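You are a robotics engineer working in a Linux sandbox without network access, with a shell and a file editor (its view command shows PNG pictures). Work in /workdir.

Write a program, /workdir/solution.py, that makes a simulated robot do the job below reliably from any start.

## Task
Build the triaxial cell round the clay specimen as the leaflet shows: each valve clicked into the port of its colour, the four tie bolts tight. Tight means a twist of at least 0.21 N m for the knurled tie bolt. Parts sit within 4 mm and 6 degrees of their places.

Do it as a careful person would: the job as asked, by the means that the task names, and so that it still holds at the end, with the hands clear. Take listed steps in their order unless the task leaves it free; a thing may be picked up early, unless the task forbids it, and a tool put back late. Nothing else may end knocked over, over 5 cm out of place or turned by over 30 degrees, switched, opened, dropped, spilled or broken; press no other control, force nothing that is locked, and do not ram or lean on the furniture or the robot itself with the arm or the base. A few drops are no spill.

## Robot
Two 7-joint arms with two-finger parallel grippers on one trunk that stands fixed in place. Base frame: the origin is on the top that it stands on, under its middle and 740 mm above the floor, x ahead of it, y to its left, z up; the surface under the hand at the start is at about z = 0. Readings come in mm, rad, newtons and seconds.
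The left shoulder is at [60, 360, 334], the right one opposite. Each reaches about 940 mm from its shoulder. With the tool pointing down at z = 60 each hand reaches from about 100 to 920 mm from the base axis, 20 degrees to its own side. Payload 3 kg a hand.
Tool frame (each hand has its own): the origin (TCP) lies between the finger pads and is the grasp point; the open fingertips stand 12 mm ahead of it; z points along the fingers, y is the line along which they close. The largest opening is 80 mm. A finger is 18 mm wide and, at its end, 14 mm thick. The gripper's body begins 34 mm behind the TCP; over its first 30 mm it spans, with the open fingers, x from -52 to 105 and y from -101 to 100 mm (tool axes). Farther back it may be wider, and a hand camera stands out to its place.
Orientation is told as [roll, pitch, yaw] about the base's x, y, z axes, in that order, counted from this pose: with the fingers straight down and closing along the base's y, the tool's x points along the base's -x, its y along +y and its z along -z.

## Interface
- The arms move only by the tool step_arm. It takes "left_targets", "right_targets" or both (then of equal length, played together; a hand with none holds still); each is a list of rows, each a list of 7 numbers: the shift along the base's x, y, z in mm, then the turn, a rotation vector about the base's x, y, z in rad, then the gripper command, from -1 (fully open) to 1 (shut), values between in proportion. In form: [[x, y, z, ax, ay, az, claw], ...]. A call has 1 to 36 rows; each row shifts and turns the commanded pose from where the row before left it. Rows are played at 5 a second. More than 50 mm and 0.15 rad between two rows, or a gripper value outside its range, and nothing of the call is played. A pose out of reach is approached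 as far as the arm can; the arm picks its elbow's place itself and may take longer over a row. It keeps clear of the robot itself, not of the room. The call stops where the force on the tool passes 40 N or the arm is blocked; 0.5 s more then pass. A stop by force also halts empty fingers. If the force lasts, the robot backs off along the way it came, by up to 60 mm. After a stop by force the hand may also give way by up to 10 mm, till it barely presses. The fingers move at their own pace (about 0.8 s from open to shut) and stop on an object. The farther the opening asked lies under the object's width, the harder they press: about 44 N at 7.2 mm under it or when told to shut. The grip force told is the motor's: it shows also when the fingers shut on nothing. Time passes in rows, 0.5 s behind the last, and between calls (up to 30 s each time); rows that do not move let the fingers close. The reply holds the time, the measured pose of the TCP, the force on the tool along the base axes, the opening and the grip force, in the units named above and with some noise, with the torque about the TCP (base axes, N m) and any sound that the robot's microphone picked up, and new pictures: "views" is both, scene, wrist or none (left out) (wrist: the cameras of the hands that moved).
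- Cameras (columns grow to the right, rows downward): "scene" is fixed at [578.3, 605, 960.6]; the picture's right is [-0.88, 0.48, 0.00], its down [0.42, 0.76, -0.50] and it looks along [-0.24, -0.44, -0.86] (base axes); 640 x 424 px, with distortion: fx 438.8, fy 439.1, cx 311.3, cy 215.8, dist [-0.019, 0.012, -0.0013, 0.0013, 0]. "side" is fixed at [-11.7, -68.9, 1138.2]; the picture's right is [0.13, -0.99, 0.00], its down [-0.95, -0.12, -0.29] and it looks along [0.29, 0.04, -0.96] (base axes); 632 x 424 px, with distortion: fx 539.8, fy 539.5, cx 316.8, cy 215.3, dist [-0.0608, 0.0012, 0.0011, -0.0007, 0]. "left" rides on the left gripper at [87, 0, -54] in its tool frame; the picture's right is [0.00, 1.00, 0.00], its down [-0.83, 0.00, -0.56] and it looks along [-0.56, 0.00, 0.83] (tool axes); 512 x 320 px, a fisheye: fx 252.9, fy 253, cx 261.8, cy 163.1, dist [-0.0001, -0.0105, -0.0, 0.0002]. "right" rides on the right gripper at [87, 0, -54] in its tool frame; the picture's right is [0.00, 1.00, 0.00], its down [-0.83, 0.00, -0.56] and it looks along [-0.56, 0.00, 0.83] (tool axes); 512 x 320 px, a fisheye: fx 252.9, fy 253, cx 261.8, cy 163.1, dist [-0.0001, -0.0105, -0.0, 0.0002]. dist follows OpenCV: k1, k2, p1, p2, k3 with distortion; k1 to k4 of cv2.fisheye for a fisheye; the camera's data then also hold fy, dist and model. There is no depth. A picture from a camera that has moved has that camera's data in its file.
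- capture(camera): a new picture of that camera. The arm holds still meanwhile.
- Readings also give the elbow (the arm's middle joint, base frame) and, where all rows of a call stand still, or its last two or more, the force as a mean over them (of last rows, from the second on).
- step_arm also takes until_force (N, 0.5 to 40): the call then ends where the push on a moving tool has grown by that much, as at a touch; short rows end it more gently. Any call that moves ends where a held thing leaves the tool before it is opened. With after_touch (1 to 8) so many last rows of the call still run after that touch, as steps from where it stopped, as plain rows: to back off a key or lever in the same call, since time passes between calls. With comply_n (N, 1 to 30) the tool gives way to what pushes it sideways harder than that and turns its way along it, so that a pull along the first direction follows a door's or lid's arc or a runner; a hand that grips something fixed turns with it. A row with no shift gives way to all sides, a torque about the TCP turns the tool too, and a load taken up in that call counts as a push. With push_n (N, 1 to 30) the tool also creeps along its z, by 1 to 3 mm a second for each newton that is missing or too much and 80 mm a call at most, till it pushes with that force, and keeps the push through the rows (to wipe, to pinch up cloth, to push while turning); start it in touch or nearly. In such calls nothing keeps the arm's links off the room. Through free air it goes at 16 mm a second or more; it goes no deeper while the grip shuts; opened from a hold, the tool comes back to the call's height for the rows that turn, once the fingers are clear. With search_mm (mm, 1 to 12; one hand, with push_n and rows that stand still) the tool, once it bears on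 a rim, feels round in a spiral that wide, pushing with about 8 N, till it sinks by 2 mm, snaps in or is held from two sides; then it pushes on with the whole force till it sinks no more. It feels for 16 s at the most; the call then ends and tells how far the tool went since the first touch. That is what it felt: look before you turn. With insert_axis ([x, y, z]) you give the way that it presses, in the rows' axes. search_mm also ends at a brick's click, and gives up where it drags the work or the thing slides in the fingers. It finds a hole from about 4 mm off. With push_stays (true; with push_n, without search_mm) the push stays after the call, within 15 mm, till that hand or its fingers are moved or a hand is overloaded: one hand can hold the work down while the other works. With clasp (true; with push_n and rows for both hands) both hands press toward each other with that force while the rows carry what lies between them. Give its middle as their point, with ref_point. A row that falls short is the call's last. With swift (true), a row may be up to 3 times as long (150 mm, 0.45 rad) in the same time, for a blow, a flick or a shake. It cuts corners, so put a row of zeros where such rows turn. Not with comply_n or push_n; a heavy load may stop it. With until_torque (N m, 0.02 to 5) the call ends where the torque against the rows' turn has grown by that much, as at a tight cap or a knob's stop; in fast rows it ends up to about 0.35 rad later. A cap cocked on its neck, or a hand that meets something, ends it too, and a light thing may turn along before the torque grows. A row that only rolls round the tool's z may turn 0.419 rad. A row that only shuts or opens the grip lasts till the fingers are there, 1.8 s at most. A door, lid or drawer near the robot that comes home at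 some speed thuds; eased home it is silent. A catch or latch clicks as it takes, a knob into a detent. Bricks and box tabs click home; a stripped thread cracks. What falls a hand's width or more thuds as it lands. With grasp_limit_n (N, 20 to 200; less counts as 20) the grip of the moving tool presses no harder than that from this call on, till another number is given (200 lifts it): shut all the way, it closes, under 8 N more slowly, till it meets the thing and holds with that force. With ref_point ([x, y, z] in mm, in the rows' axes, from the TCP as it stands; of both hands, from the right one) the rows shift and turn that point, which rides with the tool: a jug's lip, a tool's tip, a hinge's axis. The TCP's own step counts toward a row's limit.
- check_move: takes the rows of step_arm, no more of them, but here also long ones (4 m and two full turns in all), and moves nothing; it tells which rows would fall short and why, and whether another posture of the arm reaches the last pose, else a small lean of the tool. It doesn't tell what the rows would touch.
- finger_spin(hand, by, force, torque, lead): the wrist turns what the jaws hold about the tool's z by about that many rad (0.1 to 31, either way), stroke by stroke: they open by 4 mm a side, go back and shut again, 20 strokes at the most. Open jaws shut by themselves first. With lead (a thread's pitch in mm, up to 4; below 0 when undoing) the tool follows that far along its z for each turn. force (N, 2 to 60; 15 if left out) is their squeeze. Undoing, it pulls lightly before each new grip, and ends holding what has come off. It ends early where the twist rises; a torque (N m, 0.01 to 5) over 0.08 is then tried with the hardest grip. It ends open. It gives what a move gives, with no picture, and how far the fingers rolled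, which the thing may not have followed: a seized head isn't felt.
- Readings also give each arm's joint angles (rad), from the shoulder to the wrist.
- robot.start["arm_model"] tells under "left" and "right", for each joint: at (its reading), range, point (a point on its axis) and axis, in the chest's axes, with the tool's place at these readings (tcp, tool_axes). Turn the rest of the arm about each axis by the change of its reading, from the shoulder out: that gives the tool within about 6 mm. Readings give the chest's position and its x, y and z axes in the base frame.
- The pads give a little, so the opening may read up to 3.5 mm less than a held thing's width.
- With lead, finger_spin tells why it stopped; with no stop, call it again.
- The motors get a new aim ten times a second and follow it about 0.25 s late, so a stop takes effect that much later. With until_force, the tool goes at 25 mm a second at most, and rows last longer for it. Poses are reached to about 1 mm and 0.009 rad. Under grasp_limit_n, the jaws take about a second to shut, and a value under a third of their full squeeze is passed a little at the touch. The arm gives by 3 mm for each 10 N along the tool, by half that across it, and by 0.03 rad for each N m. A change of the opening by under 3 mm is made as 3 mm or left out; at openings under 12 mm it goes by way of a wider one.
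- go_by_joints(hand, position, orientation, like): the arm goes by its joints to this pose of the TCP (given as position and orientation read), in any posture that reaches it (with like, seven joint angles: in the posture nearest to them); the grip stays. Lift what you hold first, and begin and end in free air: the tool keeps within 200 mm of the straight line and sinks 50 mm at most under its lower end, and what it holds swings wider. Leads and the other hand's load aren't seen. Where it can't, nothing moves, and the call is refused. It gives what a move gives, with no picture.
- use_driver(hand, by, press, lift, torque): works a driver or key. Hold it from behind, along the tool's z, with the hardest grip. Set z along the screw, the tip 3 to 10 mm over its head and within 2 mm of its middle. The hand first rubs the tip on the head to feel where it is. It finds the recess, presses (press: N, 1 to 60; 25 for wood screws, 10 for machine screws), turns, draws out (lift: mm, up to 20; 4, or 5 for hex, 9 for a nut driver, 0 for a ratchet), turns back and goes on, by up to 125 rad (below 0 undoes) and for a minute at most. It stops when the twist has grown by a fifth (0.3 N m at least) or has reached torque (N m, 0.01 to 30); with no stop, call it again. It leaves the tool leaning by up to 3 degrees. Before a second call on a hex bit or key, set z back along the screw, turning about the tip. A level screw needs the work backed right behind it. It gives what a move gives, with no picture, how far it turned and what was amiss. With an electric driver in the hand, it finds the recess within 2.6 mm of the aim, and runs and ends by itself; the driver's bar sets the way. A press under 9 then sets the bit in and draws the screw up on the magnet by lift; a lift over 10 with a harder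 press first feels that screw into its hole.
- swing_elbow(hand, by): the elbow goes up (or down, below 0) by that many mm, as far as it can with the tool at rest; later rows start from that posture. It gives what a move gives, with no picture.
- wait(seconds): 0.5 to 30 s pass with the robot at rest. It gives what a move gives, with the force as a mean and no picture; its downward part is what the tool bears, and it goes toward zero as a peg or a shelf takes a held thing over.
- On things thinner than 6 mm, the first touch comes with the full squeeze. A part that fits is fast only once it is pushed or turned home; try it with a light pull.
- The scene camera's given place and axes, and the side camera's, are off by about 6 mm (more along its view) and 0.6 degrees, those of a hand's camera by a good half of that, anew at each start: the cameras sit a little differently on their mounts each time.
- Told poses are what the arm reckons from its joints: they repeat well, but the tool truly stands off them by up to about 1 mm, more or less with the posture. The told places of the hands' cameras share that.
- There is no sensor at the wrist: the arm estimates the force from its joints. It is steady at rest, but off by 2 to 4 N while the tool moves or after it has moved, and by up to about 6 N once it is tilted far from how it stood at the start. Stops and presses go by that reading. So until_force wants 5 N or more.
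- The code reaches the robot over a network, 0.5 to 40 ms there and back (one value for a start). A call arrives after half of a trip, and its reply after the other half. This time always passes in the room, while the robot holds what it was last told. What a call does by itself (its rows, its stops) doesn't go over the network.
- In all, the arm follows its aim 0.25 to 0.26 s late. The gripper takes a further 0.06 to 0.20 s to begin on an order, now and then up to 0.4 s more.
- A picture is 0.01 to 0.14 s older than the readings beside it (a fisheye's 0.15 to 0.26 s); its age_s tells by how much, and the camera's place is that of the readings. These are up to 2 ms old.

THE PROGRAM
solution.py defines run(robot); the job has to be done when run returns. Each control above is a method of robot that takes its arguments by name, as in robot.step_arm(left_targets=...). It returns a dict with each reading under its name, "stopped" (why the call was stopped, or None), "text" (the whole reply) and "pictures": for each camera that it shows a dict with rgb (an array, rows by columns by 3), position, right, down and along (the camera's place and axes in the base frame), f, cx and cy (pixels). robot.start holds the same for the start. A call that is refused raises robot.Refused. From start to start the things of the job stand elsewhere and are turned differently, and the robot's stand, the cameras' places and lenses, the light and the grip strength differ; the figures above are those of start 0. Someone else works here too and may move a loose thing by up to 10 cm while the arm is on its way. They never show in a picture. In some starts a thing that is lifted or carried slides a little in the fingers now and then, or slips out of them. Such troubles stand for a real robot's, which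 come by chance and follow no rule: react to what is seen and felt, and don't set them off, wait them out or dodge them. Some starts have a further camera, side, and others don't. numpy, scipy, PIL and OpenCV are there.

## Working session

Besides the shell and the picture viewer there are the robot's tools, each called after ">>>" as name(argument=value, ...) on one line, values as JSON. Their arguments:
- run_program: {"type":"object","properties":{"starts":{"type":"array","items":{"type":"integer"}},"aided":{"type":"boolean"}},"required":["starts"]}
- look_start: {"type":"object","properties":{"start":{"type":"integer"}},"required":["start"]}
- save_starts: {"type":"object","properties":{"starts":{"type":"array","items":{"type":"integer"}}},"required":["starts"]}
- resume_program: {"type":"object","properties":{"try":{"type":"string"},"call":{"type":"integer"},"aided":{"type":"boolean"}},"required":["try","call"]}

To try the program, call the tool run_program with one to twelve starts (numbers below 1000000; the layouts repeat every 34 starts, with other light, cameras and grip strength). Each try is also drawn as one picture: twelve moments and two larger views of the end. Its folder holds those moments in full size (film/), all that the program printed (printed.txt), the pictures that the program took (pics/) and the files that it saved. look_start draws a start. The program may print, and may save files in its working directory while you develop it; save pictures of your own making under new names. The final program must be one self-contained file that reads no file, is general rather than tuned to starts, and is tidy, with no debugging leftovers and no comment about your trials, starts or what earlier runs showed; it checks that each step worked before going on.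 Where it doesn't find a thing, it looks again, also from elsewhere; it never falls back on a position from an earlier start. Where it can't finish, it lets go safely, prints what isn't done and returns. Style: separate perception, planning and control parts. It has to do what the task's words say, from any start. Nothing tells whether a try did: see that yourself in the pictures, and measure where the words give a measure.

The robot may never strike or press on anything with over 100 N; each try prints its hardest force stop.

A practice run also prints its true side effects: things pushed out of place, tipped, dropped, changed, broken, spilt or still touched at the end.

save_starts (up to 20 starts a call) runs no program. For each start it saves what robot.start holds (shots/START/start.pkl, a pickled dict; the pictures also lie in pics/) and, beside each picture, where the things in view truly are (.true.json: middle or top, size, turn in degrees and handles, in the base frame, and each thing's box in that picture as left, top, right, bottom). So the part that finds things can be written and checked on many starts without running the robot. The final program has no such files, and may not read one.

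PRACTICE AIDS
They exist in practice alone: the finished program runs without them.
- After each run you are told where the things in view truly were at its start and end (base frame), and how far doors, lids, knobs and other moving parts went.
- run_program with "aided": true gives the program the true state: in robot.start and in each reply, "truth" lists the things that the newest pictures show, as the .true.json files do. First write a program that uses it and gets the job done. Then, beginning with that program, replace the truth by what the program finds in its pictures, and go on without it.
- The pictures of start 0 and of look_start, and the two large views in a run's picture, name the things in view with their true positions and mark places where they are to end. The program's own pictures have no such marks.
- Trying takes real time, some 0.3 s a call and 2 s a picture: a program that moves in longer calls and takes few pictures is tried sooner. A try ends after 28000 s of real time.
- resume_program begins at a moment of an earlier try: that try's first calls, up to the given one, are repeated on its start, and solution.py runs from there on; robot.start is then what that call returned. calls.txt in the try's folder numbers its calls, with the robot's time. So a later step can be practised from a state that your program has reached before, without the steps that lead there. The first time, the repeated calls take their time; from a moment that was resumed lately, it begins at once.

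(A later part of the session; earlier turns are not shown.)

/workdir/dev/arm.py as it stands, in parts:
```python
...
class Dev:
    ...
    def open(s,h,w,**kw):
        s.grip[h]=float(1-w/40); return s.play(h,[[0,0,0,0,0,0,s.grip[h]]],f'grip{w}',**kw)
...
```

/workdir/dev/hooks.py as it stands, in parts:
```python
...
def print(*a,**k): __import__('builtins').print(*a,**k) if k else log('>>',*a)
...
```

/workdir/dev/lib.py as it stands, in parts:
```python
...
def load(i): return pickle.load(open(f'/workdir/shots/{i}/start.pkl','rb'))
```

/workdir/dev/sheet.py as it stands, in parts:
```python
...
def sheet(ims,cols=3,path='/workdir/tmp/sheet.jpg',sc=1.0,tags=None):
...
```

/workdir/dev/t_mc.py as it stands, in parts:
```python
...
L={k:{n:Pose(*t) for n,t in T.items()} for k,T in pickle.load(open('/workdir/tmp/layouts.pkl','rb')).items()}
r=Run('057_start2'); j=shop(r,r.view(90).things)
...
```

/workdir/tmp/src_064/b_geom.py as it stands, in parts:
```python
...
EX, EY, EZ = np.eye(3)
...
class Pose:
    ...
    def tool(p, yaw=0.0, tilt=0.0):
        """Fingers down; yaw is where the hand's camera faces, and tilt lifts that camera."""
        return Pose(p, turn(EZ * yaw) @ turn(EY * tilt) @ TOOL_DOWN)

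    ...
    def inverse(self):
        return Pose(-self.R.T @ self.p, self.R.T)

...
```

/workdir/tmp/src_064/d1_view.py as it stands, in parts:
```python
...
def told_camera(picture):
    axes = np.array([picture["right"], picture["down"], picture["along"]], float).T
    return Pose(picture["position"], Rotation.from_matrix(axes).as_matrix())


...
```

>>> run_program(starts=[140,141,146,155,156,162,163,164,165,166])

```text
start 140: the program ran to its end; ended at 2169 s after 1479 calls; force stops 0; side effects: none; picture: runs/064_start140/film.png
truly, at the start (base frame, mm): cell base middle [214.0, 153.0, 22.0], turned -97.0 degrees; porous stone middle [230.0, 423.0, 20.0], turned -106.0 degrees; porous stone middle [210.0, 356.0, 20.0], turned -106.0 degrees; clay specimen middle [23.0, 105.0, 38.0], turned -13.0 degrees; specimen top cap middle [372.0, 269.0, 11.0], turned 173.0 degrees; seal ring middle [256.0, 514.0, 20.0], turned -106.0 degrees; clear chamber middle [424.0, 564.0, 70.0], turned 128.0 degrees; top plate middle [326.0, -15.0, 23.0], turned -92.0 degrees; loading piston middle [139.0, -201.0, 64.0], turned -93.0 degrees; piston anvil middle [59.0, -137.0, 11.0], turned -133.0 degrees; red valve middle [206.0, -289.0, 9.0], turned -84.0 degrees; blue valve middle [84.0, 115.0, 9.0], turned 137.0 degrees; green valve middle [359.0, 119.0, 9.0], turned 7.0 degrees; yellow valve middle [271.0, -122.0, 9.0], turned 144.0 degrees; knurled tie bolt middle [189.0, -203.0, 102.0], turned -93.0 degrees; knurled tie bolt middle [239.0, -205.0, 102.0], turned -93.0 degrees
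truly, at the end (base frame, mm): cell base middle [213.0, 153.0, 22.0], turned -98.0 degrees; porous stone middle [237.0, 150.0, 47.0], turned 102.0 degrees; porous stone middle [236.0, 151.0, 129.0], turned -108.0 degrees; clay specimen middle [237.0, 150.0, 88.0], turned -44.0 degrees; specimen top cap middle [237.0, 150.0, 143.0], turned -143.0 degrees; seal ring middle [237.0, 150.0, 24.0], turned 132.0 degrees; clear chamber middle [237.0, 149.0, 97.0], turned 97.0 degrees; top plate middle [237.0, 150.0, 184.0], turned -98.0 degrees; loading piston middle [237.0, 150.0, 206.0], turned -4.0 degrees; piston anvil middle [238.0, 150.0, 263.0], turned -13.0 degrees; red valve middle [153.0, 219.0, 35.0], turned 133.0 degrees; blue valve middle [148.0, 181.0, 35.0], turned -126.0 degrees; green valve middle [143.0, 143.0, 35.0], turned -166.0 degrees; yellow valve middle [138.0, 106.0, 35.0], turned -91.0 degrees; knurled tie bolt middle [187.0, 112.0, 107.0], turned 6.0 degrees; knurled tie bolt middle [286.0, 188.0, 107.0], turned 17.0 degrees
Trouble: the valve red is not where it was.
The cell is built.

start 141: the program ran to its end; ended at 2067 s after 1525 calls; force stops 0; side effects: none; picture: runs/064_start141/film.png
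truly, at the start (base frame, mm): cell base middle [314.0, 40.0, 22.0], turned -95.0 degrees; porous stone middle [263.0, 315.0, 20.0], turned -81.0 degrees; porous stone middle [274.0, 246.0, 20.0], turned -81.0 degrees; clay specimen middle [141.0, 85.0, 38.0], turned -120.0 degrees; specimen top cap middle [548.0, 409.0, 11.0], turned 173.0 degrees; seal ring middle [249.0, 409.0, 20.0], turned -81.0 degrees; clear chamber middle [452.0, 335.0, 70.0], turned 107.0 degrees; top plate middle [430.0, -162.0, 23.0], turned 0.0 degrees; loading piston middle [238.0, -354.0, 64.0], turned -85.0 degrees; piston anvil middle [339.0, -109.0, 11.0], turned -30.0 degrees; red valve middle [212.0, -201.0, 9.0], turned 135.0 degrees; blue valve middle [496.0, 7.0, 9.0], turned 101.0 degrees; green valve middle [295.0, -166.0, 9.0], turned 25.0 degrees; yellow valve middle [165.0, -284.0, 9.0], turned -166.0 degrees; knurled tie bolt middle [288.0, -350.0, 102.0], turned -85.0 degrees; knurled tie bolt middle [338.0, -346.0, 102.0], turned -85.0 degrees
truly, at the end (base frame, mm): cell base middle [311.0, 42.0, 22.0], turned -101.0 degrees; porous stone middle [334.0, 37.0, 47.0], turned 8.0 degrees; porous stone middle [334.0, 38.0, 129.0], turned -102.0 degrees; clay specimen middle [334.0, 37.0, 88.0], turned 145.0 degrees; specimen top cap middle [335.0, 38.0, 143.0], turned 137.0 degrees; seal ring middle [334.0, 38.0, 24.0], turned -40.0 degrees; clear chamber middle [334.0, 37.0, 97.0], turned 73.0 degrees; top plate middle [334.0, 37.0, 184.0], turned -12.0 degrees; loading piston middle [334.0, 37.0, 206.0], turned -115.0 degrees; piston anvil middle [334.0, 37.0, 262.0], turned -91.0 degrees; red valve middle [255.0, 111.0, 35.0], turned -51.0 degrees; blue valve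 middle [248.0, 74.0, 35.0], turned 158.0 degrees; green valve middle [240.0, 37.0, 35.0], turned -89.0 degrees; yellow valve middle [233.0, 0.0, 35.0], turned 174.0 degrees; knurled tie bolt middle [300.0, 89.0, 107.0], turned -154.0 degrees; knurled tie bolt middle [386.0, 72.0, 107.0], turned -82.0 degrees
Trouble: the left hand does not get there.
Trouble: the left hand was stopped: stopped in row 5 (left hand): the held thing left the tool; the commanded pose is now the measured one.
Trouble: the jaws shut to 0 mm on the plate.
The cell is built.

start 146: the program ran to its end; ended at 1883 s after 1331 calls; force stops 0; side effects: none; picture: runs/064_start146/film.png
truly, at the start (base frame, mm): cell base middle [264.0, 46.0, 22.0], turned 90.0 degrees; porous stone middle [270.0, 307.0, 20.0], turned -86.0 degrees; porous stone middle [274.0, 238.0, 20.0], turned -86.0 degrees; clay specimen middle [98.0, 232.0, 38.0], turned 18.0 degrees; specimen top cap middle [372.0, 288.0, 11.0], turned 38.0 degrees; seal ring middle [264.0, 402.0, 20.0], turned -86.0 degrees; clear chamber middle [398.0, 447.0, 70.0], turned -81.0 degrees; top plate middle [355.0, -134.0, 23.0], turned -180.0 degrees; loading piston middle [236.0, -327.0, 64.0], turned -92.0 degrees; piston anvil middle [171.0, -359.0, 11.0], turned 115.0 degrees; red valve middle [470.0, -47.0, 9.0], turned 80.0 degrees; blue valve middle [520.0, -217.0, 9.0], turned 177.0 degrees; green valve middle [187.0, -219.0, 9.0], turned -140.0 degrees; yellow valve middle [144.0, 168.0, 9.0], turned 115.0 degrees; knurled tie bolt middle [286.0, -328.0, 102.0], turned -92.0 degrees; knurled tie bolt middle [336.0, -330.0, 102.0], turned -92.0 degrees
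truly, at the end (base frame, mm): cell base middle [261.0, 46.0, 22.0], turned 89.0 degrees; porous stone middle [236.0, 47.0, 47.0], turned -148.0 degrees; porous stone middle [236.0, 48.0, 130.0], turned -103.0 degrees; clay specimen middle [238.0, 47.0, 88.0], turned 76.0 degrees; specimen top cap middle [237.0, 46.0, 143.0], turned 36.0 degrees; seal ring middle [237.0, 47.0, 24.0], turned -163.0 degrees; clear chamber middle [237.0, 46.0, 97.0], turned -99.0 degrees; top plate middle [237.0, 46.0, 184.0], turned 179.0 degrees; loading piston middle [237.0, 47.0, 206.0], turned -122.0 degrees; piston anvil middle [238.0, 47.0, 263.0], turned -51.0 degrees; red valve middle [327.0, -13.0, 35.0], turned 163.0 degrees; blue valve middle [328.0, 25.0, 35.0], turned -61.0 degrees; green valve middle [329.0, 63.0, 35.0], turned 133.0 degrees; yellow valve middle [330.0, 101.0, 35.0], turned -160.0 degrees; knurled tie bolt middle [280.0, 1.0, 107.0], turned -78.0 degrees; knurled tie bolt middle [192.0, 4.0, 107.0], turned 175.0 degrees
Trouble: the left hand does not get there.
The cell is built.

start 155: the program ran to its end; ended at 1640 s after 1215 calls; force stops 0; side effects: wj bolt0 on the floor; picture: runs/064_start155/film.png
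truly, at the start (base frame, mm): cell base middle [331.0, 32.0, 22.0], turned -88.0 degrees; porous stone middle [283.0, 294.0, 20.0], turned -73.0 degrees; porous stone middle [304.0, 227.0, 20.0], turned -73.0 degrees; clay specimen middle [454.0, 183.0, 38.0], turned -12.0 degrees; specimen top cap middle [417.0, -106.0, 11.0], turned -92.0 degrees; seal ring middle [255.0, 385.0, 20.0], turned -73.0 degrees; clear chamber middle [501.0, 339.0, 70.0], turned -84.0 degrees; top plate middle [119.0, 133.0, 23.0], turned -1.0 degrees; loading piston middle [313.0, -281.0, 64.0], turned -95.0 degrees; piston anvil middle [404.0, -177.0, 11.0], turned -165.0 degrees; red valve middle [185.0, -324.0, 9.0], turned -129.0 degrees; blue valve middle [165.0, -160.0, 9.0], turned -89.0 degrees; green valve middle [239.0, -420.0, 9.0], turned -91.0 degrees; yellow valve middle [295.0, -189.0, 9.0], turned 111.0 degrees; knurled tie bolt middle [363.0, -285.0, 102.0], turned -95.0 degrees; knurled tie bolt middle [412.0, -289.0, 102.0], turned -95.0 degrees
truly, at the end (base frame, mm): cell base middle [331.0, 32.0, 22.0], turned -88.0 degrees; porous stone middle [355.0, 33.0, 47.0], turned -73.0 degrees; porous stone middle [356.0, 32.0, 130.0], turned -87.0 degrees; clay specimen middle [356.0, 33.0, 88.0], turned -11.0 degrees; specimen top cap middle [356.0, 33.0, 143.0], turned -77.0 degrees; seal ring middle [356.0, 33.0, 25.0], turned 77.0 degrees; clear chamber middle [355.0, 33.0, 97.0], turned -115.0 degrees; top plate middle [355.0, 32.0, 184.0], turned 2.0 degrees; loading piston middle [313.0, -281.0, 64.0], turned -95.0 degrees; piston anvil middle [404.0, -177.0, 11.0], turned -165.0 degrees; red valve middle [261.0, 86.0, 36.0], turned 56.0 degrees; blue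 valve middle [262.0, 49.0, 35.0], turned -150.0 degrees; green valve middle [264.0, 10.0, 36.0], turned -106.0 degrees; yellow valve middle [265.0, -27.0, 35.0], turned 105.0 degrees; knurled tie bolt middle [75.0, -594.0, -731.0], turned -2.0 degrees; knurled tie bolt middle [412.0, -289.0, 102.0], turned -95.0 degrees
Trouble: the jaws shut to 0 mm on the valve red.
Trouble: the jaws shut to 0 mm on the valve red.
Trouble: the right arm does not take the planned posture.
Trouble: no hand has room at the valve red.
Trouble: go_by_joints was refused: it found no way there; nothing moved.
Trouble: the bolt 1 does not find its way in.
Trouble: no hand has room at the bolt 1.
Trouble: no hand has room for a look.
Trouble: no hand has room for a look.
Trouble: no hand has room for a look.
Trouble: no hand has room for a look.
Trouble: no hand has room for a look.
Trouble: no hand has room for a look.
Trouble: no hand has room for a look.
Stopped: no hand has room for a look. Not done: bolt 1, bolt 2, bolt 3, bolt 4, tightening, piston, anvil

start 156: the program ran to its end; ended at 1720 s after 1247 calls; force stops 0; side effects: none; picture: runs/064_start156/film.png
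truly, at the start (base frame, mm): cell base middle [300.0, -159.0, 22.0], turned -92.0 degrees; porous stone middle [306.0, 136.0, 20.0], turned -97.0 degrees; porous stone middle [297.0, 67.0, 20.0], turned -97.0 degrees; clay specimen middle [155.0, 1.0, 38.0], turned -145.0 degrees; specimen top cap middle [423.0, 135.0, 11.0], turned -37.0 degrees; seal ring middle [317.0, 231.0, 20.0], turned -97.0 degrees; clear chamber middle [502.0, 276.0, 70.0], turned -106.0 degrees; top plate middle [416.0, -345.0, 23.0], turned -86.0 degrees; loading piston middle [205.0, -584.0, 64.0], turned -75.0 degrees; piston anvil middle [299.0, -385.0, 11.0], turned -7.0 degrees; red valve middle [360.0, -468.0, 9.0], turned -25.0 degrees; blue valve middle [175.0, -145.0, 9.0], turned -155.0 degrees; green valve middle [478.0, -584.0, 9.0], turned -122.0 degrees; yellow valve middle [474.0, -174.0, 9.0], turned 64.0 degrees; knurled tie bolt middle [253.0, -571.0, 102.0], turned -75.0 degrees; knurled tie bolt middle [302.0, -558.0, 102.0], turned -75.0 degrees
truly, at the end (base frame, mm): cell base middle [297.0, -154.0, 22.0], turned -95.0 degrees; porous stone middle [321.0, -156.0, 47.0], turned -160.0 degrees; porous stone middle [320.0, -153.0, 129.0], turned -161.0 degrees; clay specimen middle [320.0, -156.0, 88.0], turned -179.0 degrees; specimen top cap middle [319.0, -155.0, 143.0], turned -71.0 degrees; seal ring middle [320.0, -157.0, 24.0], turned -24.0 degrees; clear chamber middle [320.0, -157.0, 97.0], turned -155.0 degrees; top plate middle [320.0, -157.0, 184.0], turned -95.0 degrees; loading piston middle [320.0, -156.0, 206.0], turned -46.0 degrees; piston anvil middle [319.0, -156.0, 263.0], turned 143.0 degrees; red valve middle [234.0, -91.0, 35.0],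 turned 132.0 degrees; blue valve middle [231.0, -129.0, 35.0], turned 58.0 degrees; green valve middle [227.0, -167.0, 36.0], turned -126.0 degrees; yellow valve middle [224.0, -205.0, 35.0], turned -32.0 degrees; knurled tie bolt middle [368.0, -117.0, 107.0], turned -44.0 degrees; knurled tie bolt middle [273.0, -196.0, 107.0], turned -91.0 degrees
The cell is built.

start 162: the program ran to its end; ended at 2134 s after 1537 calls; force stops 1, the hardest at 40 N; side effects: none; picture: runs/064_start162/film.png
truly, at the start (base frame, mm): cell base middle [416.0, 85.0, 22.0], turned -159.0 degrees; porous stone middle [212.0, 419.0, 20.0], turned -103.0 degrees; porous stone middle [196.0, 351.0, 20.0], turned -103.0 degrees; clay specimen middle [503.0, 430.0, 38.0], turned 143.0 degrees; specimen top cap middle [393.0, 341.0, 11.0], turned -147.0 degrees; seal ring middle [233.0, 512.0, 20.0], turned -103.0 degrees; clear chamber middle [385.0, 459.0, 70.0], turned 23.0 degrees; top plate middle [427.0, -109.0, 23.0], turned 4.0 degrees; loading piston middle [146.0, -221.0, 64.0], turned -98.0 degrees; piston anvil middle [135.0, -62.0, 11.0], turned -3.0 degrees; red valve middle [164.0, 246.0, 9.0], turned -149.0 degrees; blue valve middle [198.0, -35.0, 9.0], turned -174.0 degrees; green valve middle [270.0, 123.0, 9.0], turned 56.0 degrees; yellow valve middle [516.0, -102.0, 9.0], turned -89.0 degrees; knurled tie bolt middle [196.0, -228.0, 102.0], turned -98.0 degrees; knurled tie bolt middle [245.0, -235.0, 102.0], turned -98.0 degrees
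truly, at the end (base frame, mm): cell base middle [412.0, 88.0, 22.0], turned -161.0 degrees; porous stone middle [420.0, 65.0, 47.0], turned 75.0 degrees; porous stone middle [420.0, 67.0, 129.0], turned -123.0 degrees; clay specimen middle [420.0, 66.0, 88.0], turned 81.0 degrees; specimen top cap middle [420.0, 66.0, 143.0], turned -106.0 degrees; seal ring middle [419.0, 65.0, 24.0], turned 45.0 degrees; clear chamber middle [419.0, 65.0, 97.0], turned 6.0 degrees; top plate middle [419.0, 65.0, 184.0], turned 18.0 degrees; loading piston middle [419.0, 65.0, 206.0], turned -25.0 degrees; piston anvil middle [419.0, 66.0, 263.0], turned 42.0 degrees; red valve middle [444.0, 170.0, 35.0], turned -92.0 degrees; blue valve middle [408.0, 158.0, 35.0], turned -153.0 degrees; green valve middle [372.0, 146.0, 35.0], turned -168.0 degrees; yellow valve middle [336.0, 134.0, 35.0], turned -137.0 degrees; knurled tie bolt middle [364.0, 93.0, 107.0], turned -90.0 degrees; knurled tie bolt middle [392.0, 9.0, 107.0], turned -82.0 degrees
Trouble: the bolt 4 does not find its way in.
The cell is built.

start 163: the program ran to its end; ended at 1754 s after 1292 calls; force stops 0; side effects: none; picture: runs/064_start163/film.png
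truly, at the start (base frame, mm): cell base middle [379.0, 174.0, 22.0], turned -95.0 degrees; porous stone middle [251.0, 379.0, 20.0], turned -82.0 degrees; porous stone middle [260.0, 309.0, 20.0], turned -82.0 degrees; clay specimen middle [241.0, 223.0, 38.0], turned -92.0 degrees; specimen top cap middle [357.0, 432.0, 11.0], turned -103.0 degrees; seal ring middle [238.0, 473.0, 20.0], turned -82.0 degrees; clear chamber middle [595.0, 475.0, 70.0], turned -103.0 degrees; top plate middle [437.0, -12.0, 23.0], turned 15.0 degrees; loading piston middle [175.0, -199.0, 64.0], turned -111.0 degrees; piston anvil middle [471.0, -162.0, 11.0], turned -49.0 degrees; red valve middle [391.0, -114.0, 9.0], turned -125.0 degrees; blue valve middle [182.0, 134.0, 9.0], turned 170.0 degrees; green valve middle [315.0, -17.0, 9.0], turned -92.0 degrees; yellow valve middle [245.0, 47.0, 9.0], turned -73.0 degrees; knurled tie bolt middle [222.0, -217.0, 102.0], turned -111.0 degrees; knurled tie bolt middle [269.0, -235.0, 102.0], turned -111.0 degrees
truly, at the end (base frame, mm): cell base middle [378.0, 176.0, 22.0], turned -97.0 degrees; porous stone middle [402.0, 174.0, 47.0], turned -69.0 degrees; porous stone middle [401.0, 175.0, 129.0], turned 110.0 degrees; clay specimen middle [401.0, 174.0, 88.0], turned -110.0 degrees; specimen top cap middle [401.0, 175.0, 143.0], turned 149.0 degrees; seal ring middle [402.0, 173.0, 24.0], turned -161.0 degrees; clear chamber middle [401.0, 173.0, 97.0], turned -126.0 degrees; top plate middle [401.0, 173.0, 184.0], turned -7.0 degrees; loading piston middle [401.0, 173.0, 206.0], turned -49.0 degrees; piston anvil middle [402.0, 174.0, 263.0], turned -19.0 degrees; red valve middle [317.0, 241.0, 35.0], turned 84.0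 degrees; blue valve middle [313.0, 203.0, 35.0], turned -78.0 degrees; green valve middle [308.0, 165.0, 35.0], turned 163.0 degrees; yellow valve middle [303.0, 128.0, 35.0], turned -92.0 degrees; knurled tie bolt middle [451.0, 212.0, 107.0], turned -84.0 degrees; knurled tie bolt middle [353.0, 135.0, 107.0], turned -82.0 degrees
The cell is built.

start 164: the program ran to its end; ended at 1695 s after 1267 calls; force stops 0; side effects: none; picture: runs/064_start164/film.png
truly, at the start (base frame, mm): cell base middle [253.0, 69.0, 22.0], turned 4.0 degrees; porous stone middle [336.0, 312.0, 20.0], turned -101.0 degrees; porous stone middle [322.0, 243.0, 20.0], turned -101.0 degrees; clay specimen middle [410.0, 130.0, 38.0], turned 143.0 degrees; specimen top cap middle [446.0, 53.0, 11.0], turned -131.0 degrees; seal ring middle [354.0, 405.0, 20.0], turned -101.0 degrees; clear chamber middle [519.0, 383.0, 70.0], turned 89.0 degrees; top plate middle [448.0, -67.0, 23.0], turned -93.0 degrees; loading piston middle [363.0, -325.0, 64.0], turned -105.0 degrees; piston anvil middle [540.0, -227.0, 11.0], turned -155.0 degrees; red valve middle [152.0, -191.0, 9.0], turned -177.0 degrees; blue valve middle [205.0, -203.0, 9.0], turned -11.0 degrees; green valve middle [491.0, -168.0, 9.0], turned -29.0 degrees; yellow valve middle [472.0, -237.0, 9.0], turned -16.0 degrees; knurled tie bolt middle [411.0, -338.0, 102.0], turned -105.0 degrees; knurled tie bolt middle [460.0, -351.0, 102.0], turned -105.0 degrees
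truly, at the end (base frame, mm): cell base middle [251.0, 67.0, 22.0], turned 2.0 degrees; porous stone middle [250.0, 90.0, 47.0], turned -103.0 degrees; porous stone middle [250.0, 91.0, 129.0], turned -103.0 degrees; clay specimen middle [249.0, 91.0, 88.0], turned 156.0 degrees; specimen top cap middle [250.0, 92.0, 143.0], turned -119.0 degrees; seal ring middle [251.0, 91.0, 24.0], turned -177.0 degrees; clear chamber middle [251.0, 90.0, 97.0], turned 43.0 degrees; top plate middle [251.0, 90.0, 184.0], turned -88.0 degrees; loading piston middle [250.0, 90.0, 206.0], turned -46.0 degrees; piston anvil middle [250.0, 90.0, 263.0], turned 175.0 degrees; red valve middle [197.0, -4.0, 35.0], turned -152.0 degrees; blue valve middle [235.0, -2.0, 35.0], turned 123.0 degrees; green valve middle [273.0, -1.0, 35.0], turned 133.0 degrees; yellow valve middle [311.0, 1.0, 36.0], turned -127.0 degrees; knurled tie bolt middle [208.0, 45.0, 107.0], turned 69.0 degrees; knurled tie bolt middle [296.0, 48.0, 107.0], turned 56.0 degrees
The cell is built.

start 165: the program ran to its end; ended at 1765 s after 1303 calls; force stops 1, the hardest at 40 N; side effects: none; picture: runs/064_start165/film.png
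truly, at the start (base frame, mm): cell base middle [209.0, 8.0, 22.0], turned 15.0 degrees; porous stone middle [248.0, 229.0, 20.0], turned -90.0 degrees; porous stone middle [248.0, 159.0, 20.0], turned -90.0 degrees; clay specimen middle [118.0, 181.0, 38.0], turned 40.0 degrees; specimen top cap middle [262.0, 426.0, 11.0], turned 48.0 degrees; seal ring middle [248.0, 324.0, 20.0], turned -90.0 degrees; clear chamber middle [413.0, 351.0, 70.0], turned -173.0 degrees; top plate middle [460.0, 76.0, 23.0], turned 0.0 degrees; loading piston middle [327.0, -328.0, 64.0], turned -106.0 degrees; piston anvil middle [356.0, -232.0, 11.0], turned -25.0 degrees; red valve middle [164.0, -211.0, 9.0], turned -166.0 degrees; blue valve middle [392.0, -39.0, 9.0], turned 59.0 degrees; green valve middle [245.0, -431.0, 9.0], turned -108.0 degrees; yellow valve middle [474.0, -158.0, 9.0], turned 65.0 degrees; knurled tie bolt middle [376.0, -342.0, 102.0], turned -106.0 degrees; knurled tie bolt middle [424.0, -355.0, 102.0], turned -106.0 degrees
truly, at the end (base frame, mm): cell base middle [208.0, 8.0, 22.0], turned 15.0 degrees; porous stone middle [203.0, 32.0, 129.0], turned -90.0 degrees; porous stone middle [202.0, 30.0, 47.0], turned -150.0 degrees; clay specimen middle [202.0, 31.0, 88.0], turned -35.0 degrees; specimen top cap middle [202.0, 32.0, 143.0], turned -133.0 degrees; seal ring middle [202.0, 31.0, 24.0], turned -60.0 degrees; clear chamber middle [202.0, 30.0, 97.0], turned 156.0 degrees; top plate middle [202.0, 31.0, 184.0], turned 15.0 degrees; loading piston middle [203.0, 31.0, 206.0], turned -74.0 degrees; piston anvil middle [203.0, 31.0, 262.0], turned -9.0 degrees; red valve middle [170.0, -73.0, 35.0], turned -148.0 degrees; blue valve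 middle [207.0, -63.0, 36.0], turned -165.0 degrees; green valve middle [244.0, -53.0, 35.0], turned 177.0 degrees; yellow valve middle [281.0, -44.0, 35.0], turned 164.0 degrees; knurled tie bolt middle [256.0, 0.0, 107.0], turned -124.0 degrees; knurled tie bolt middle [148.0, 62.0, 107.0], turned 45.0 degrees
Trouble: the cap sits 2.2 mm off.
The cell is built.

start 166: the program ran to its end; ended at 1795 s after 1326 calls; force stops 0; side effects: none; picture: runs/064_start166/film.png
truly, at the start (base frame, mm): cell base middle [287.0, 152.0, 22.0], turned 4.0 degrees; porous stone middle [194.0, 378.0, 20.0], turned -95.0 degrees; porous stone middle [188.0, 308.0, 20.0], turned -95.0 degrees; clay specimen middle [408.0, 172.0, 38.0], turned 6.0 degrees; specimen top cap middle [413.0, 246.0, 11.0], turned -133.0 degrees; seal ring middle [203.0, 472.0, 20.0], turned -95.0 degrees; clear chamber middle [374.0, 513.0, 70.0], turned 174.0 degrees; top plate middle [407.0, -55.0, 23.0], turned 111.0 degrees; loading piston middle [229.0, -209.0, 64.0], turned -93.0 degrees; piston anvil middle [345.0, -312.0, 11.0], turned 14.0 degrees; red valve middle [232.0, -9.0, 9.0], turned 8.0 degrees; blue valve middle [156.0, -114.0, 9.0], turned -169.0 degrees; green valve middle [154.0, 145.0, 9.0], turned 134.0 degrees; yellow valve middle [151.0, -48.0, 9.0], turned 115.0 degrees; knurled tie bolt middle [279.0, -212.0, 102.0], turned -93.0 degrees; knurled tie bolt middle [329.0, -215.0, 102.0], turned -93.0 degrees
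truly, at the end (base frame, mm): cell base middle [284.0, 152.0, 22.0], turned 2.0 degrees; porous stone middle [283.0, 177.0, 129.0], turned -112.0 degrees; porous stone middle [283.0, 177.0, 47.0], turned -83.0 degrees; clay specimen middle [283.0, 177.0, 88.0], turned 18.0 degrees; specimen top cap middle [281.0, 177.0, 143.0], turned -137.0 degrees; seal ring middle [284.0, 176.0, 24.0], turned -173.0 degrees; clear chamber middle [283.0, 177.0, 97.0], turned 141.0 degrees; top plate middle [283.0, 176.0, 184.0], turned -179.0 degrees; loading piston middle [283.0, 177.0, 206.0], turned -19.0 degrees; piston anvil middle [285.0, 178.0, 262.0], turned 119.0 degrees; red valve middle [229.0, 83.0, 35.0], turned -140.0 degrees; blue valve middle [267.0, 84.0, 36.0], turned -168.0 degrees; green valve middle [305.0, 85.0, 35.0], turned -138.0 degrees; yellow valve middle [343.0, 86.0, 35.0], turned 177.0 degrees; knurled tie bolt middle [238.0, 219.0, 107.0], turned 74.0 degrees; knurled tie bolt middle [241.0, 131.0, 107.0], turned -101.0 degrees
The cell is built.
```

```bash
cd /workdir; ls runs/064_start155 runs/064_start155/film; ls runs/064_start155/pics | wc -l; ls runs/064_start155/pics | tail -4; sed -n 700,703p runs/064_start155/calls.txt | cut -c1-400; cat runs/064_start155/pics/$(ls runs/064_start155/pics | grep json | tail -1) | head -c 700
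```

```text
runs/064_start155:
calls.txt
film
film.png
pics
printed.txt
solution.py

runs/064_start155/film:
00_0s.png
01_33s.png
02_115s.png
03_166s.png
04_265s.png
05_365s.png
06_588s.png
07_814s.png
08_1001s.png
09_1171s.png
10_1449s.png
11_1640s.png
326
978_right.json
978_right.png
998_right.json
998_right.png
700 993.2 s step_arm
701 993.9 s step_arm
702 994.6 s step_arm
703 996.5 s step_arm
{"position": [224.0, -335.8, 126.5], "right": [0.8658, 0.5005, -0.0025], "down": [0.4143, -0.7139, 0.5645], "along": [0.2807, -0.4897, -0.8254], "f": 252.9, "cx": 261.8, "cy": 163.1, "fy": 253.0, "dist": [-0.0001, -0.0105, -0.0, 0.0002], "model": "fisheye", "age_s": 0.183}
```

View /workdir/runs/064_start155/film.png

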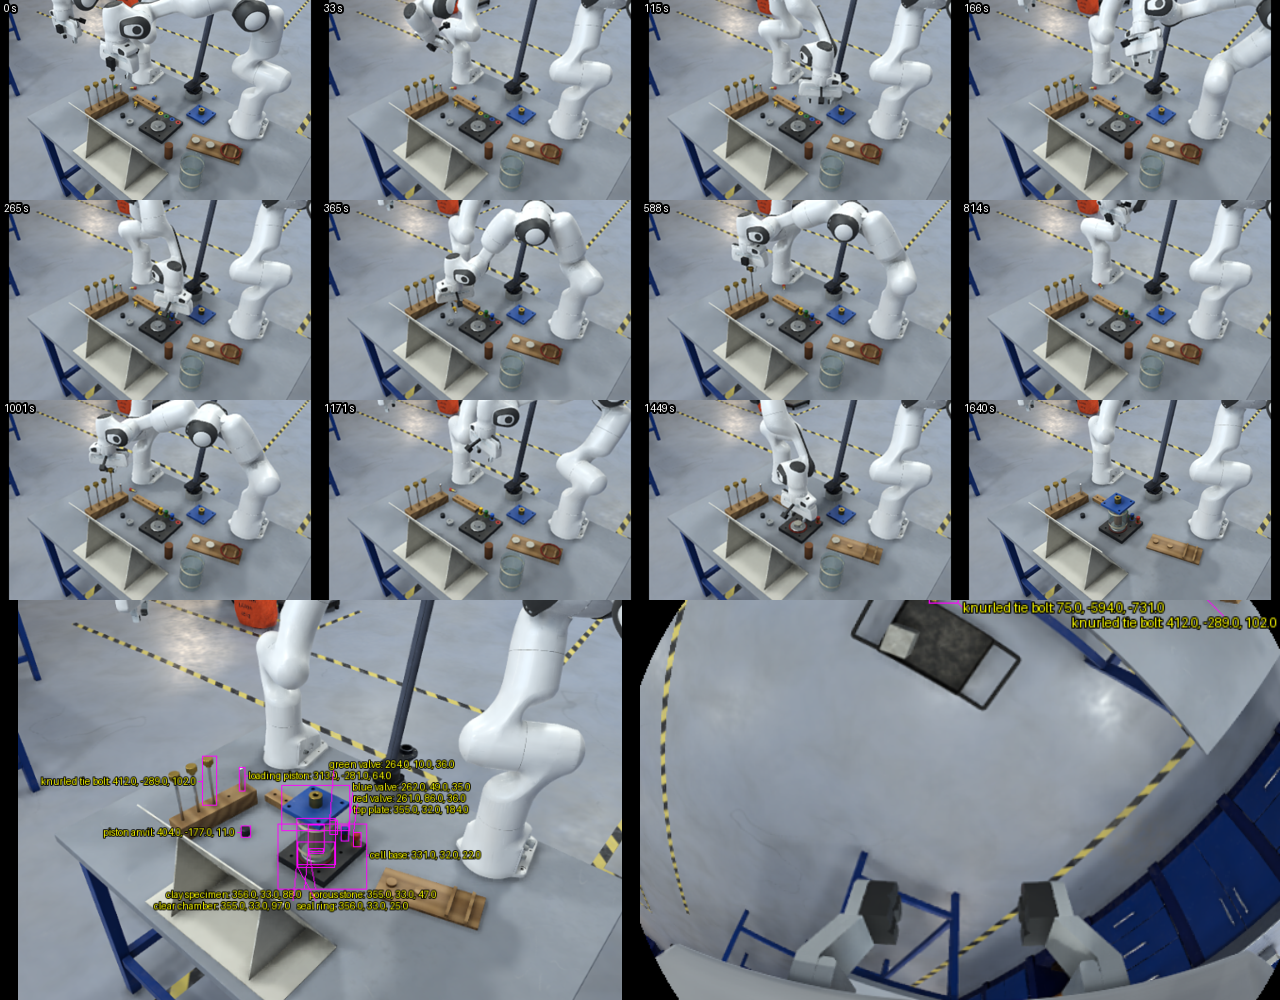

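```bash
cd /workdir/runs/064_start155; python3 - <<'EOF'
import glob,json,re,cv2,numpy as np
T={int(l.split()[0]):float(l.split()[1]) for l in open('calls.txt') if l[0].isdigit()}
P=sorted((int(re.match(r'pics/(\d+)',f).group(1)),f) for f in glob.glob('pics/*.png')+glob.glob('pics/*.jpg'))
S=[(n,f) for n,f in P if 700<T.get(n,0)<1010]
for n,f in S: print(n,T[n],f.split('_')[1][:1],np.round(json.load(open(f.rsplit('.',1)[0]+'.json'))['position']).astype(int).tolist(),end=' | ')
print(len(S))
EOF
```

```text
496 725.4 l [180, -159, 85] | 510 739.4 l [104, -257, 318] | 541 785.8 l [472, 61, 430] | 544 790.0 l [132, 110, 430] | 547 792.9 l [252, 259, 430] | 550 799.8 l [482, 290, 430] | 553 805.3 l [482, 540, 430] | 557 811.6 l [231, 549, 430] | 562 818.7 r [232, -550, 430] | 565 821.0 r [482, -540, 430] | 568 823.8 r [482, -290, 430] | 571 827.2 r [252, -260, 430] | 574 829.9 r [131, -110, 430] | 577 834.3 r [471, -60, 430] | 590 856.5 l [139, -301, 240] | 596 865.8 l [332, -308, 240] | 600 868.7 l [332, -292, 240] | 639 931.1 r [99, -278, 436] | 643 936.8 r [173, -322, 437] | 652 946.5 l [248, -108, 280] | 657 951.0 l [139, -300, 240] | 664 958.0 l [331, -308, 240] | 668 961.7 l [330, -290, 240] | 672 965.8 l [447, -263, 319] | 686 979.2 l [446, -266, 319] | 690 983.2 l [225, -172, 270] | 701 993.9 l [286, -222, 268] | 705 998.0 l [439, -242, 329] | 708 1001.3 l [438, -242, 302] | 29
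```

```bash
cd /workdir/runs/064_start155; python3 - <<'EOF'
import glob,json,re,cv2,numpy as np
T={int(l.split()[0]):(float(l.split()[1]),l.split()[3]) for l in open('calls.txt') if l[0].isdigit()}
P=sorted((int(re.match(r'pics/(\d+)',f).group(1)),f) for f in glob.glob('pics/*.png')+glob.glob('pics/*.jpg'))
S=[(n,f) for n,f in P if 1001<T.get(n,(0,))[0]<1300]
for n,f in S: print(n,T[n][0],f.split('_')[1][:1],np.round(json.load(open(f.rsplit('.',1)[0]+'.json'))['position']).astype(int).tolist(),end=' | ')
pick=[x for x in P if x[0] in(672,686,705,708)]+S[1:6]
ims=[cv2.putText(cv2.imread(f),f'{n} {T[n][0]}',(5,20),0,0.6,(0,0,255),2) for n,f in pick]
cv2.imwrite('/workdir/tmp/sheet.jpg',np.vstack([np.hstack(ims[i:i+3]) for i in(0,3,6)]))
print(); print([(n,T[n]) for n in range(708,S[1][0]+1) if T[n][1]!='step_arm'])
EOF
```

```text
708 1001.3 l [438, -242, 302] | 838 1170.8 r [290, -400, 315] | 845 1190.6 l [367, -442, 316] | 854 1200.5 r [365, -357, 315] | 860 1207.5 l [472, 60, 430] | 863 1212.0 l [131, 110, 430] | 866 1215.5 l [251, 260, 430] | 870 1220.0 l [481, 290, 430] | 873 1223.2 l [481, 540, 430] | 876 1226.1 l [231, 550, 430] | 881 1238.7 r [232, -550, 430] | 884 1245.2 r [482, -540, 430] | 887 1247.1 r [482, -291, 430] | 890 1252.9 r [252, -261, 430] | 893 1255.4 r [132, -111, 429] | 896 1261.5 r [472, -60, 430] | 900 1281.3 r [226, -173, 237] | 909 1290.6 l [330, -118, 239] | 
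[(745, (1036.8, 'wait')), (747, (1038.9, 'wait')), (748, (1043.1, 'go_by_joints')), (749, (1044.8, 'go_by_joints')), (750, (1046.6, 'go_by_joints')), (751, (1049.0, 'go_by_joints')), (759, (1058.3, 'go_by_joints')), (760, (1059.9, 'go_by_joints')), (761, (1061.5, 'go_by_joints')), (762, (1063.9, 'go_by_joints')), (764, (1066.2, 'go_by_joints')), (765, (1067.3, 'wait')), (766, (1067.3, 'capture')), (767, (1069.8, 'go_by_joints')), (769, (1073.6, 'go_by_joints')), (770, (1075.5, 'go_by_joints')), (771, (1078.1, 'go_by_joints')), (772, (1079.1, 'wait')), (773, (1079.1, 'capture')), (774, (1081.0, 'go_by_joints')), (775, (1083.2, 'go_by_joints')), (776, (1084.6, 'go_by_joints')), (777, (1086.2, 'go_by_joints')), (778, (1087.5, 'go_by_joints')), (780, (1090.8, 'go_by_joints')), (781, (1091.8, 'wait')), (782, (1091.9, 'capture')), (783, (1096.7, 'go_by_joints')), (785, (1099.7, 'go_by_joints')), (786, (1101.1, 'go_by_joints')), (787, (1102.1, 'wait')), (788, (1102.1, 'capture')), (789, (1104.6, 'go_by_joints')), (790, (1105.6, 'wait')), (791, (1105.7, 'capture')), (792, (1107.1, 'go_by_joints')), (793, (1108.1, 'wait')), (794, (1108.1, 'capture')), (795, (1110.1, 'go_by_joints')), (796, (1111.2, 'wait')), (797, (1111.2, 'capture')), (798, (1112.6, 'go_by_joints')), (799, (1113.6, 'wait')), (800, (1113.7, 'capture')), (801, (1115.7, 'go_by_joints')), (802, (1116.8, 'wait')), (803, (1116.8, 'capture')), (804, (1118.2, 'go_by_joints')), (806, (1120.5, 'go_by_joints')), (807, (1121.5, 'wait')), (808, (1121.5, 'capture')), (809, (1124.4, 'go_by_joints')), (810, (1125.4, 'wait')), (811, (1125.5, 'capture')), (812, (1127.7, 'go_by_joints')), (813, (1128.7, 'wait')), (814, (1128.8, 'capture')), (815, (1130.8, 'go_by_joints')), (816, (1131.8, 'wait')), (817, (1131.8, 'capture')), (818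, (1133.2, 'go_by_joints')), (819, (1134.3, 'wait')), (820, (1134.3, 'capture')), (821, (1137.6, 'go_by_joints')), (822, (1138.6, 'wait')), (823, (1138.6, 'capture')), (825, (1152.1, 'go_by_joints')), (826, (1153.1, 'wait')), (827, (1153.1, 'capture')), (828, (1155.8, 'go_by_joints')), (829, (1157.3, 'go_by_joints')), (830, (1159.2, 'go_by_joints')), (832, (1162.4, 'go_by_joints')), (833, (1164.4, 'go_by_joints')), (834, (1166.4, 'go_by_joints')), (835, (1167.4, 'wait')), (836, (1167.4, 'capture')), (838, (1170.8, 'go_by_joints'))]
```

View /workdir/tmp/sheet.jpg

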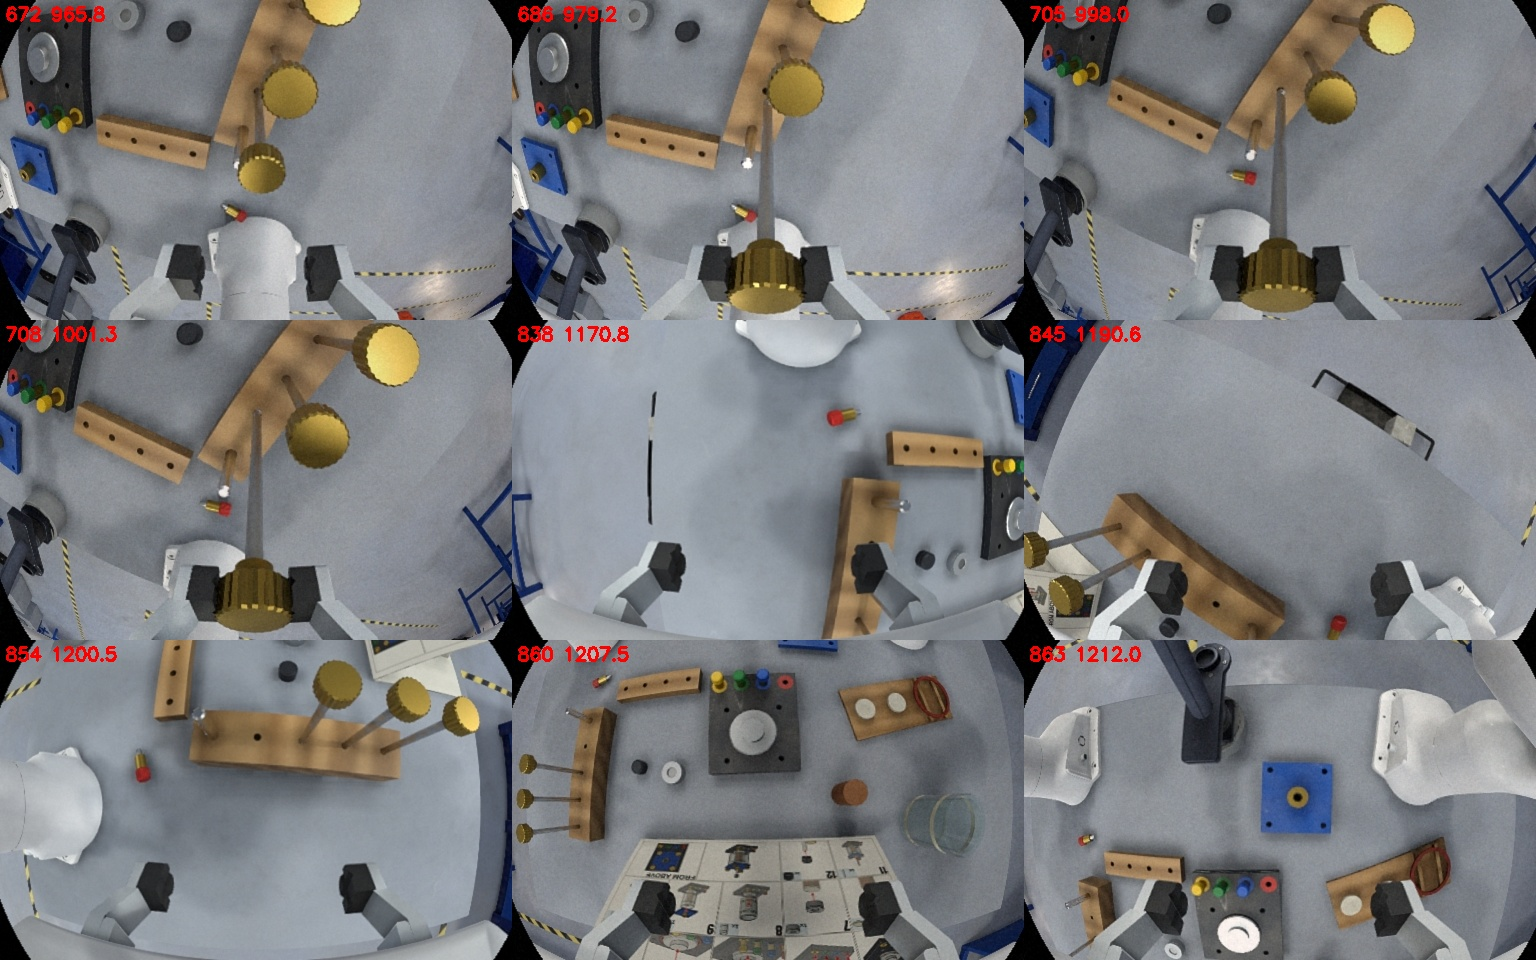

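```bash
cd /workdir/dev; cat > t_155.py <<'EOF'
from t_mc import *
import json
d='/workdir/runs/064_start155/pics/'
mount=r.eyes['left'].mount
for n in('672_left','686_left','690_left','701_left','705_left','708_left'):
    c=json.load(open(d+n+'.json')); tool=told_camera(c)*mount.inverse(); print(n,tool.p.round(1),round(np.degrees(tool.yaw)),'tip',tool(184*EZ).round(1))
for k in sorted(L):
    T=L[k]; ys=[p.p[1] for n,p in T.items()]; lf=T['leaflet'].p
    print(k,lf[:2].round(),round(T['bolt rack'].p[1]-lf[1]),round(T['tray'].p[1]-lf[1]),round(min(ys)-lf[1]),round(max(ys)-lf[1]),end=' | ')
EOF
python3 t_155.py; cd ../runs/064_start155; python3 - <<'EOF'
import glob,cv2,numpy as np
f=lambda n:cv2.imread(glob.glob(f'pics/{n}_*g')[0])
ims=[cv2.resize(f(n)[40:160,196:326],None,fx=3,fy=3,interpolation=cv2.INTER_CUBIC) for n in(686,705,708)]
cv2.imwrite('/workdir/tmp/sheet.jpg',np.hstack(ims))
EOF
```

```text
672_left [ 363.1 -285.6  265.2] 15 tip [ 363.  -285.4   81.2]
686_left [ 362.5 -288.6  265.2] 15 tip [ 363.2 -289.2   81.2]
690_left [ 161.6 -247.6  243.3] 50 tip [ 128.1 -288.2   67. ]
701_left [ 223.8 -299.3  243.2] 51 tip [ 189.  -343.4   68. ]
705_left [ 364.  -285.2  274.5] 30 tip [ 365.3 -285.4   90.5]
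708_left [ 363.3 -285.   247.7] 30 tip [ 364.6 -285.1   63.7]
0 [534.  49.] -359 261 -426 417 | 1 [522. 134.] -282 272 -404 453 | 2 [532.  23.] -410 261 -417 366 | 3 [534. -36.] -405 202 -428 309 | 4 [436. 126.] -333 312 -422 435 | 5 [537.  48.] -394 292 -402 361 | 6 [538. 100.] -381 290 -420 359 | 7 [538. 149.] -407 283 -434 409 | 8 [532. -46.] -467 163 -569 234 | 9 [537. 151.] -357 239 -413 414 | 10 [522.  44.] -380 285 -407 400 | 11 [537. 153.] -371 248 -490 391 | 12 [542.  40.] -427 251 -452 320 | 13 [538. 100.] -353 305 -448 368 | 14 [538. 162.] -423 290 -451 357 | 15 [537. 151.] -370 258 -404 420 | 16 [525. 168.] -471 202 -505 290 | 17 [515. 197.] -460 212 -534 429 | 18 [523. 227.] -439 182 -519 337 | 19 [530.  32.] -320 284 -460 351 | 20 [ 518. -136.] -422 295 -448 415 | 21 [539.  50.] -411 278 -438 347 | 22 [533. 139.] -386 286 -411 354 | 23 [487.   4.] -402 280 -415 350 | 24 [538. 156.] -402 252 -415 458 | 25 [ 531. -162.] -404 246 -426 387 | 26 [537. 147.] -382 298 -397 365 | 27 [530.  62.] -295 342 -331 414 | 28 [538.  49.] -399 287 -425 356 | 29 [537.   3.] -359 250 -439 422 | 30 [533. 148.] -363 255 -461 366 | 31 [532.  80.] -390 275 -427 415 | 32 [538. 192.] -403 238 -431 326 | 33 [525. 106.] -335 337 -355 415 | 
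```

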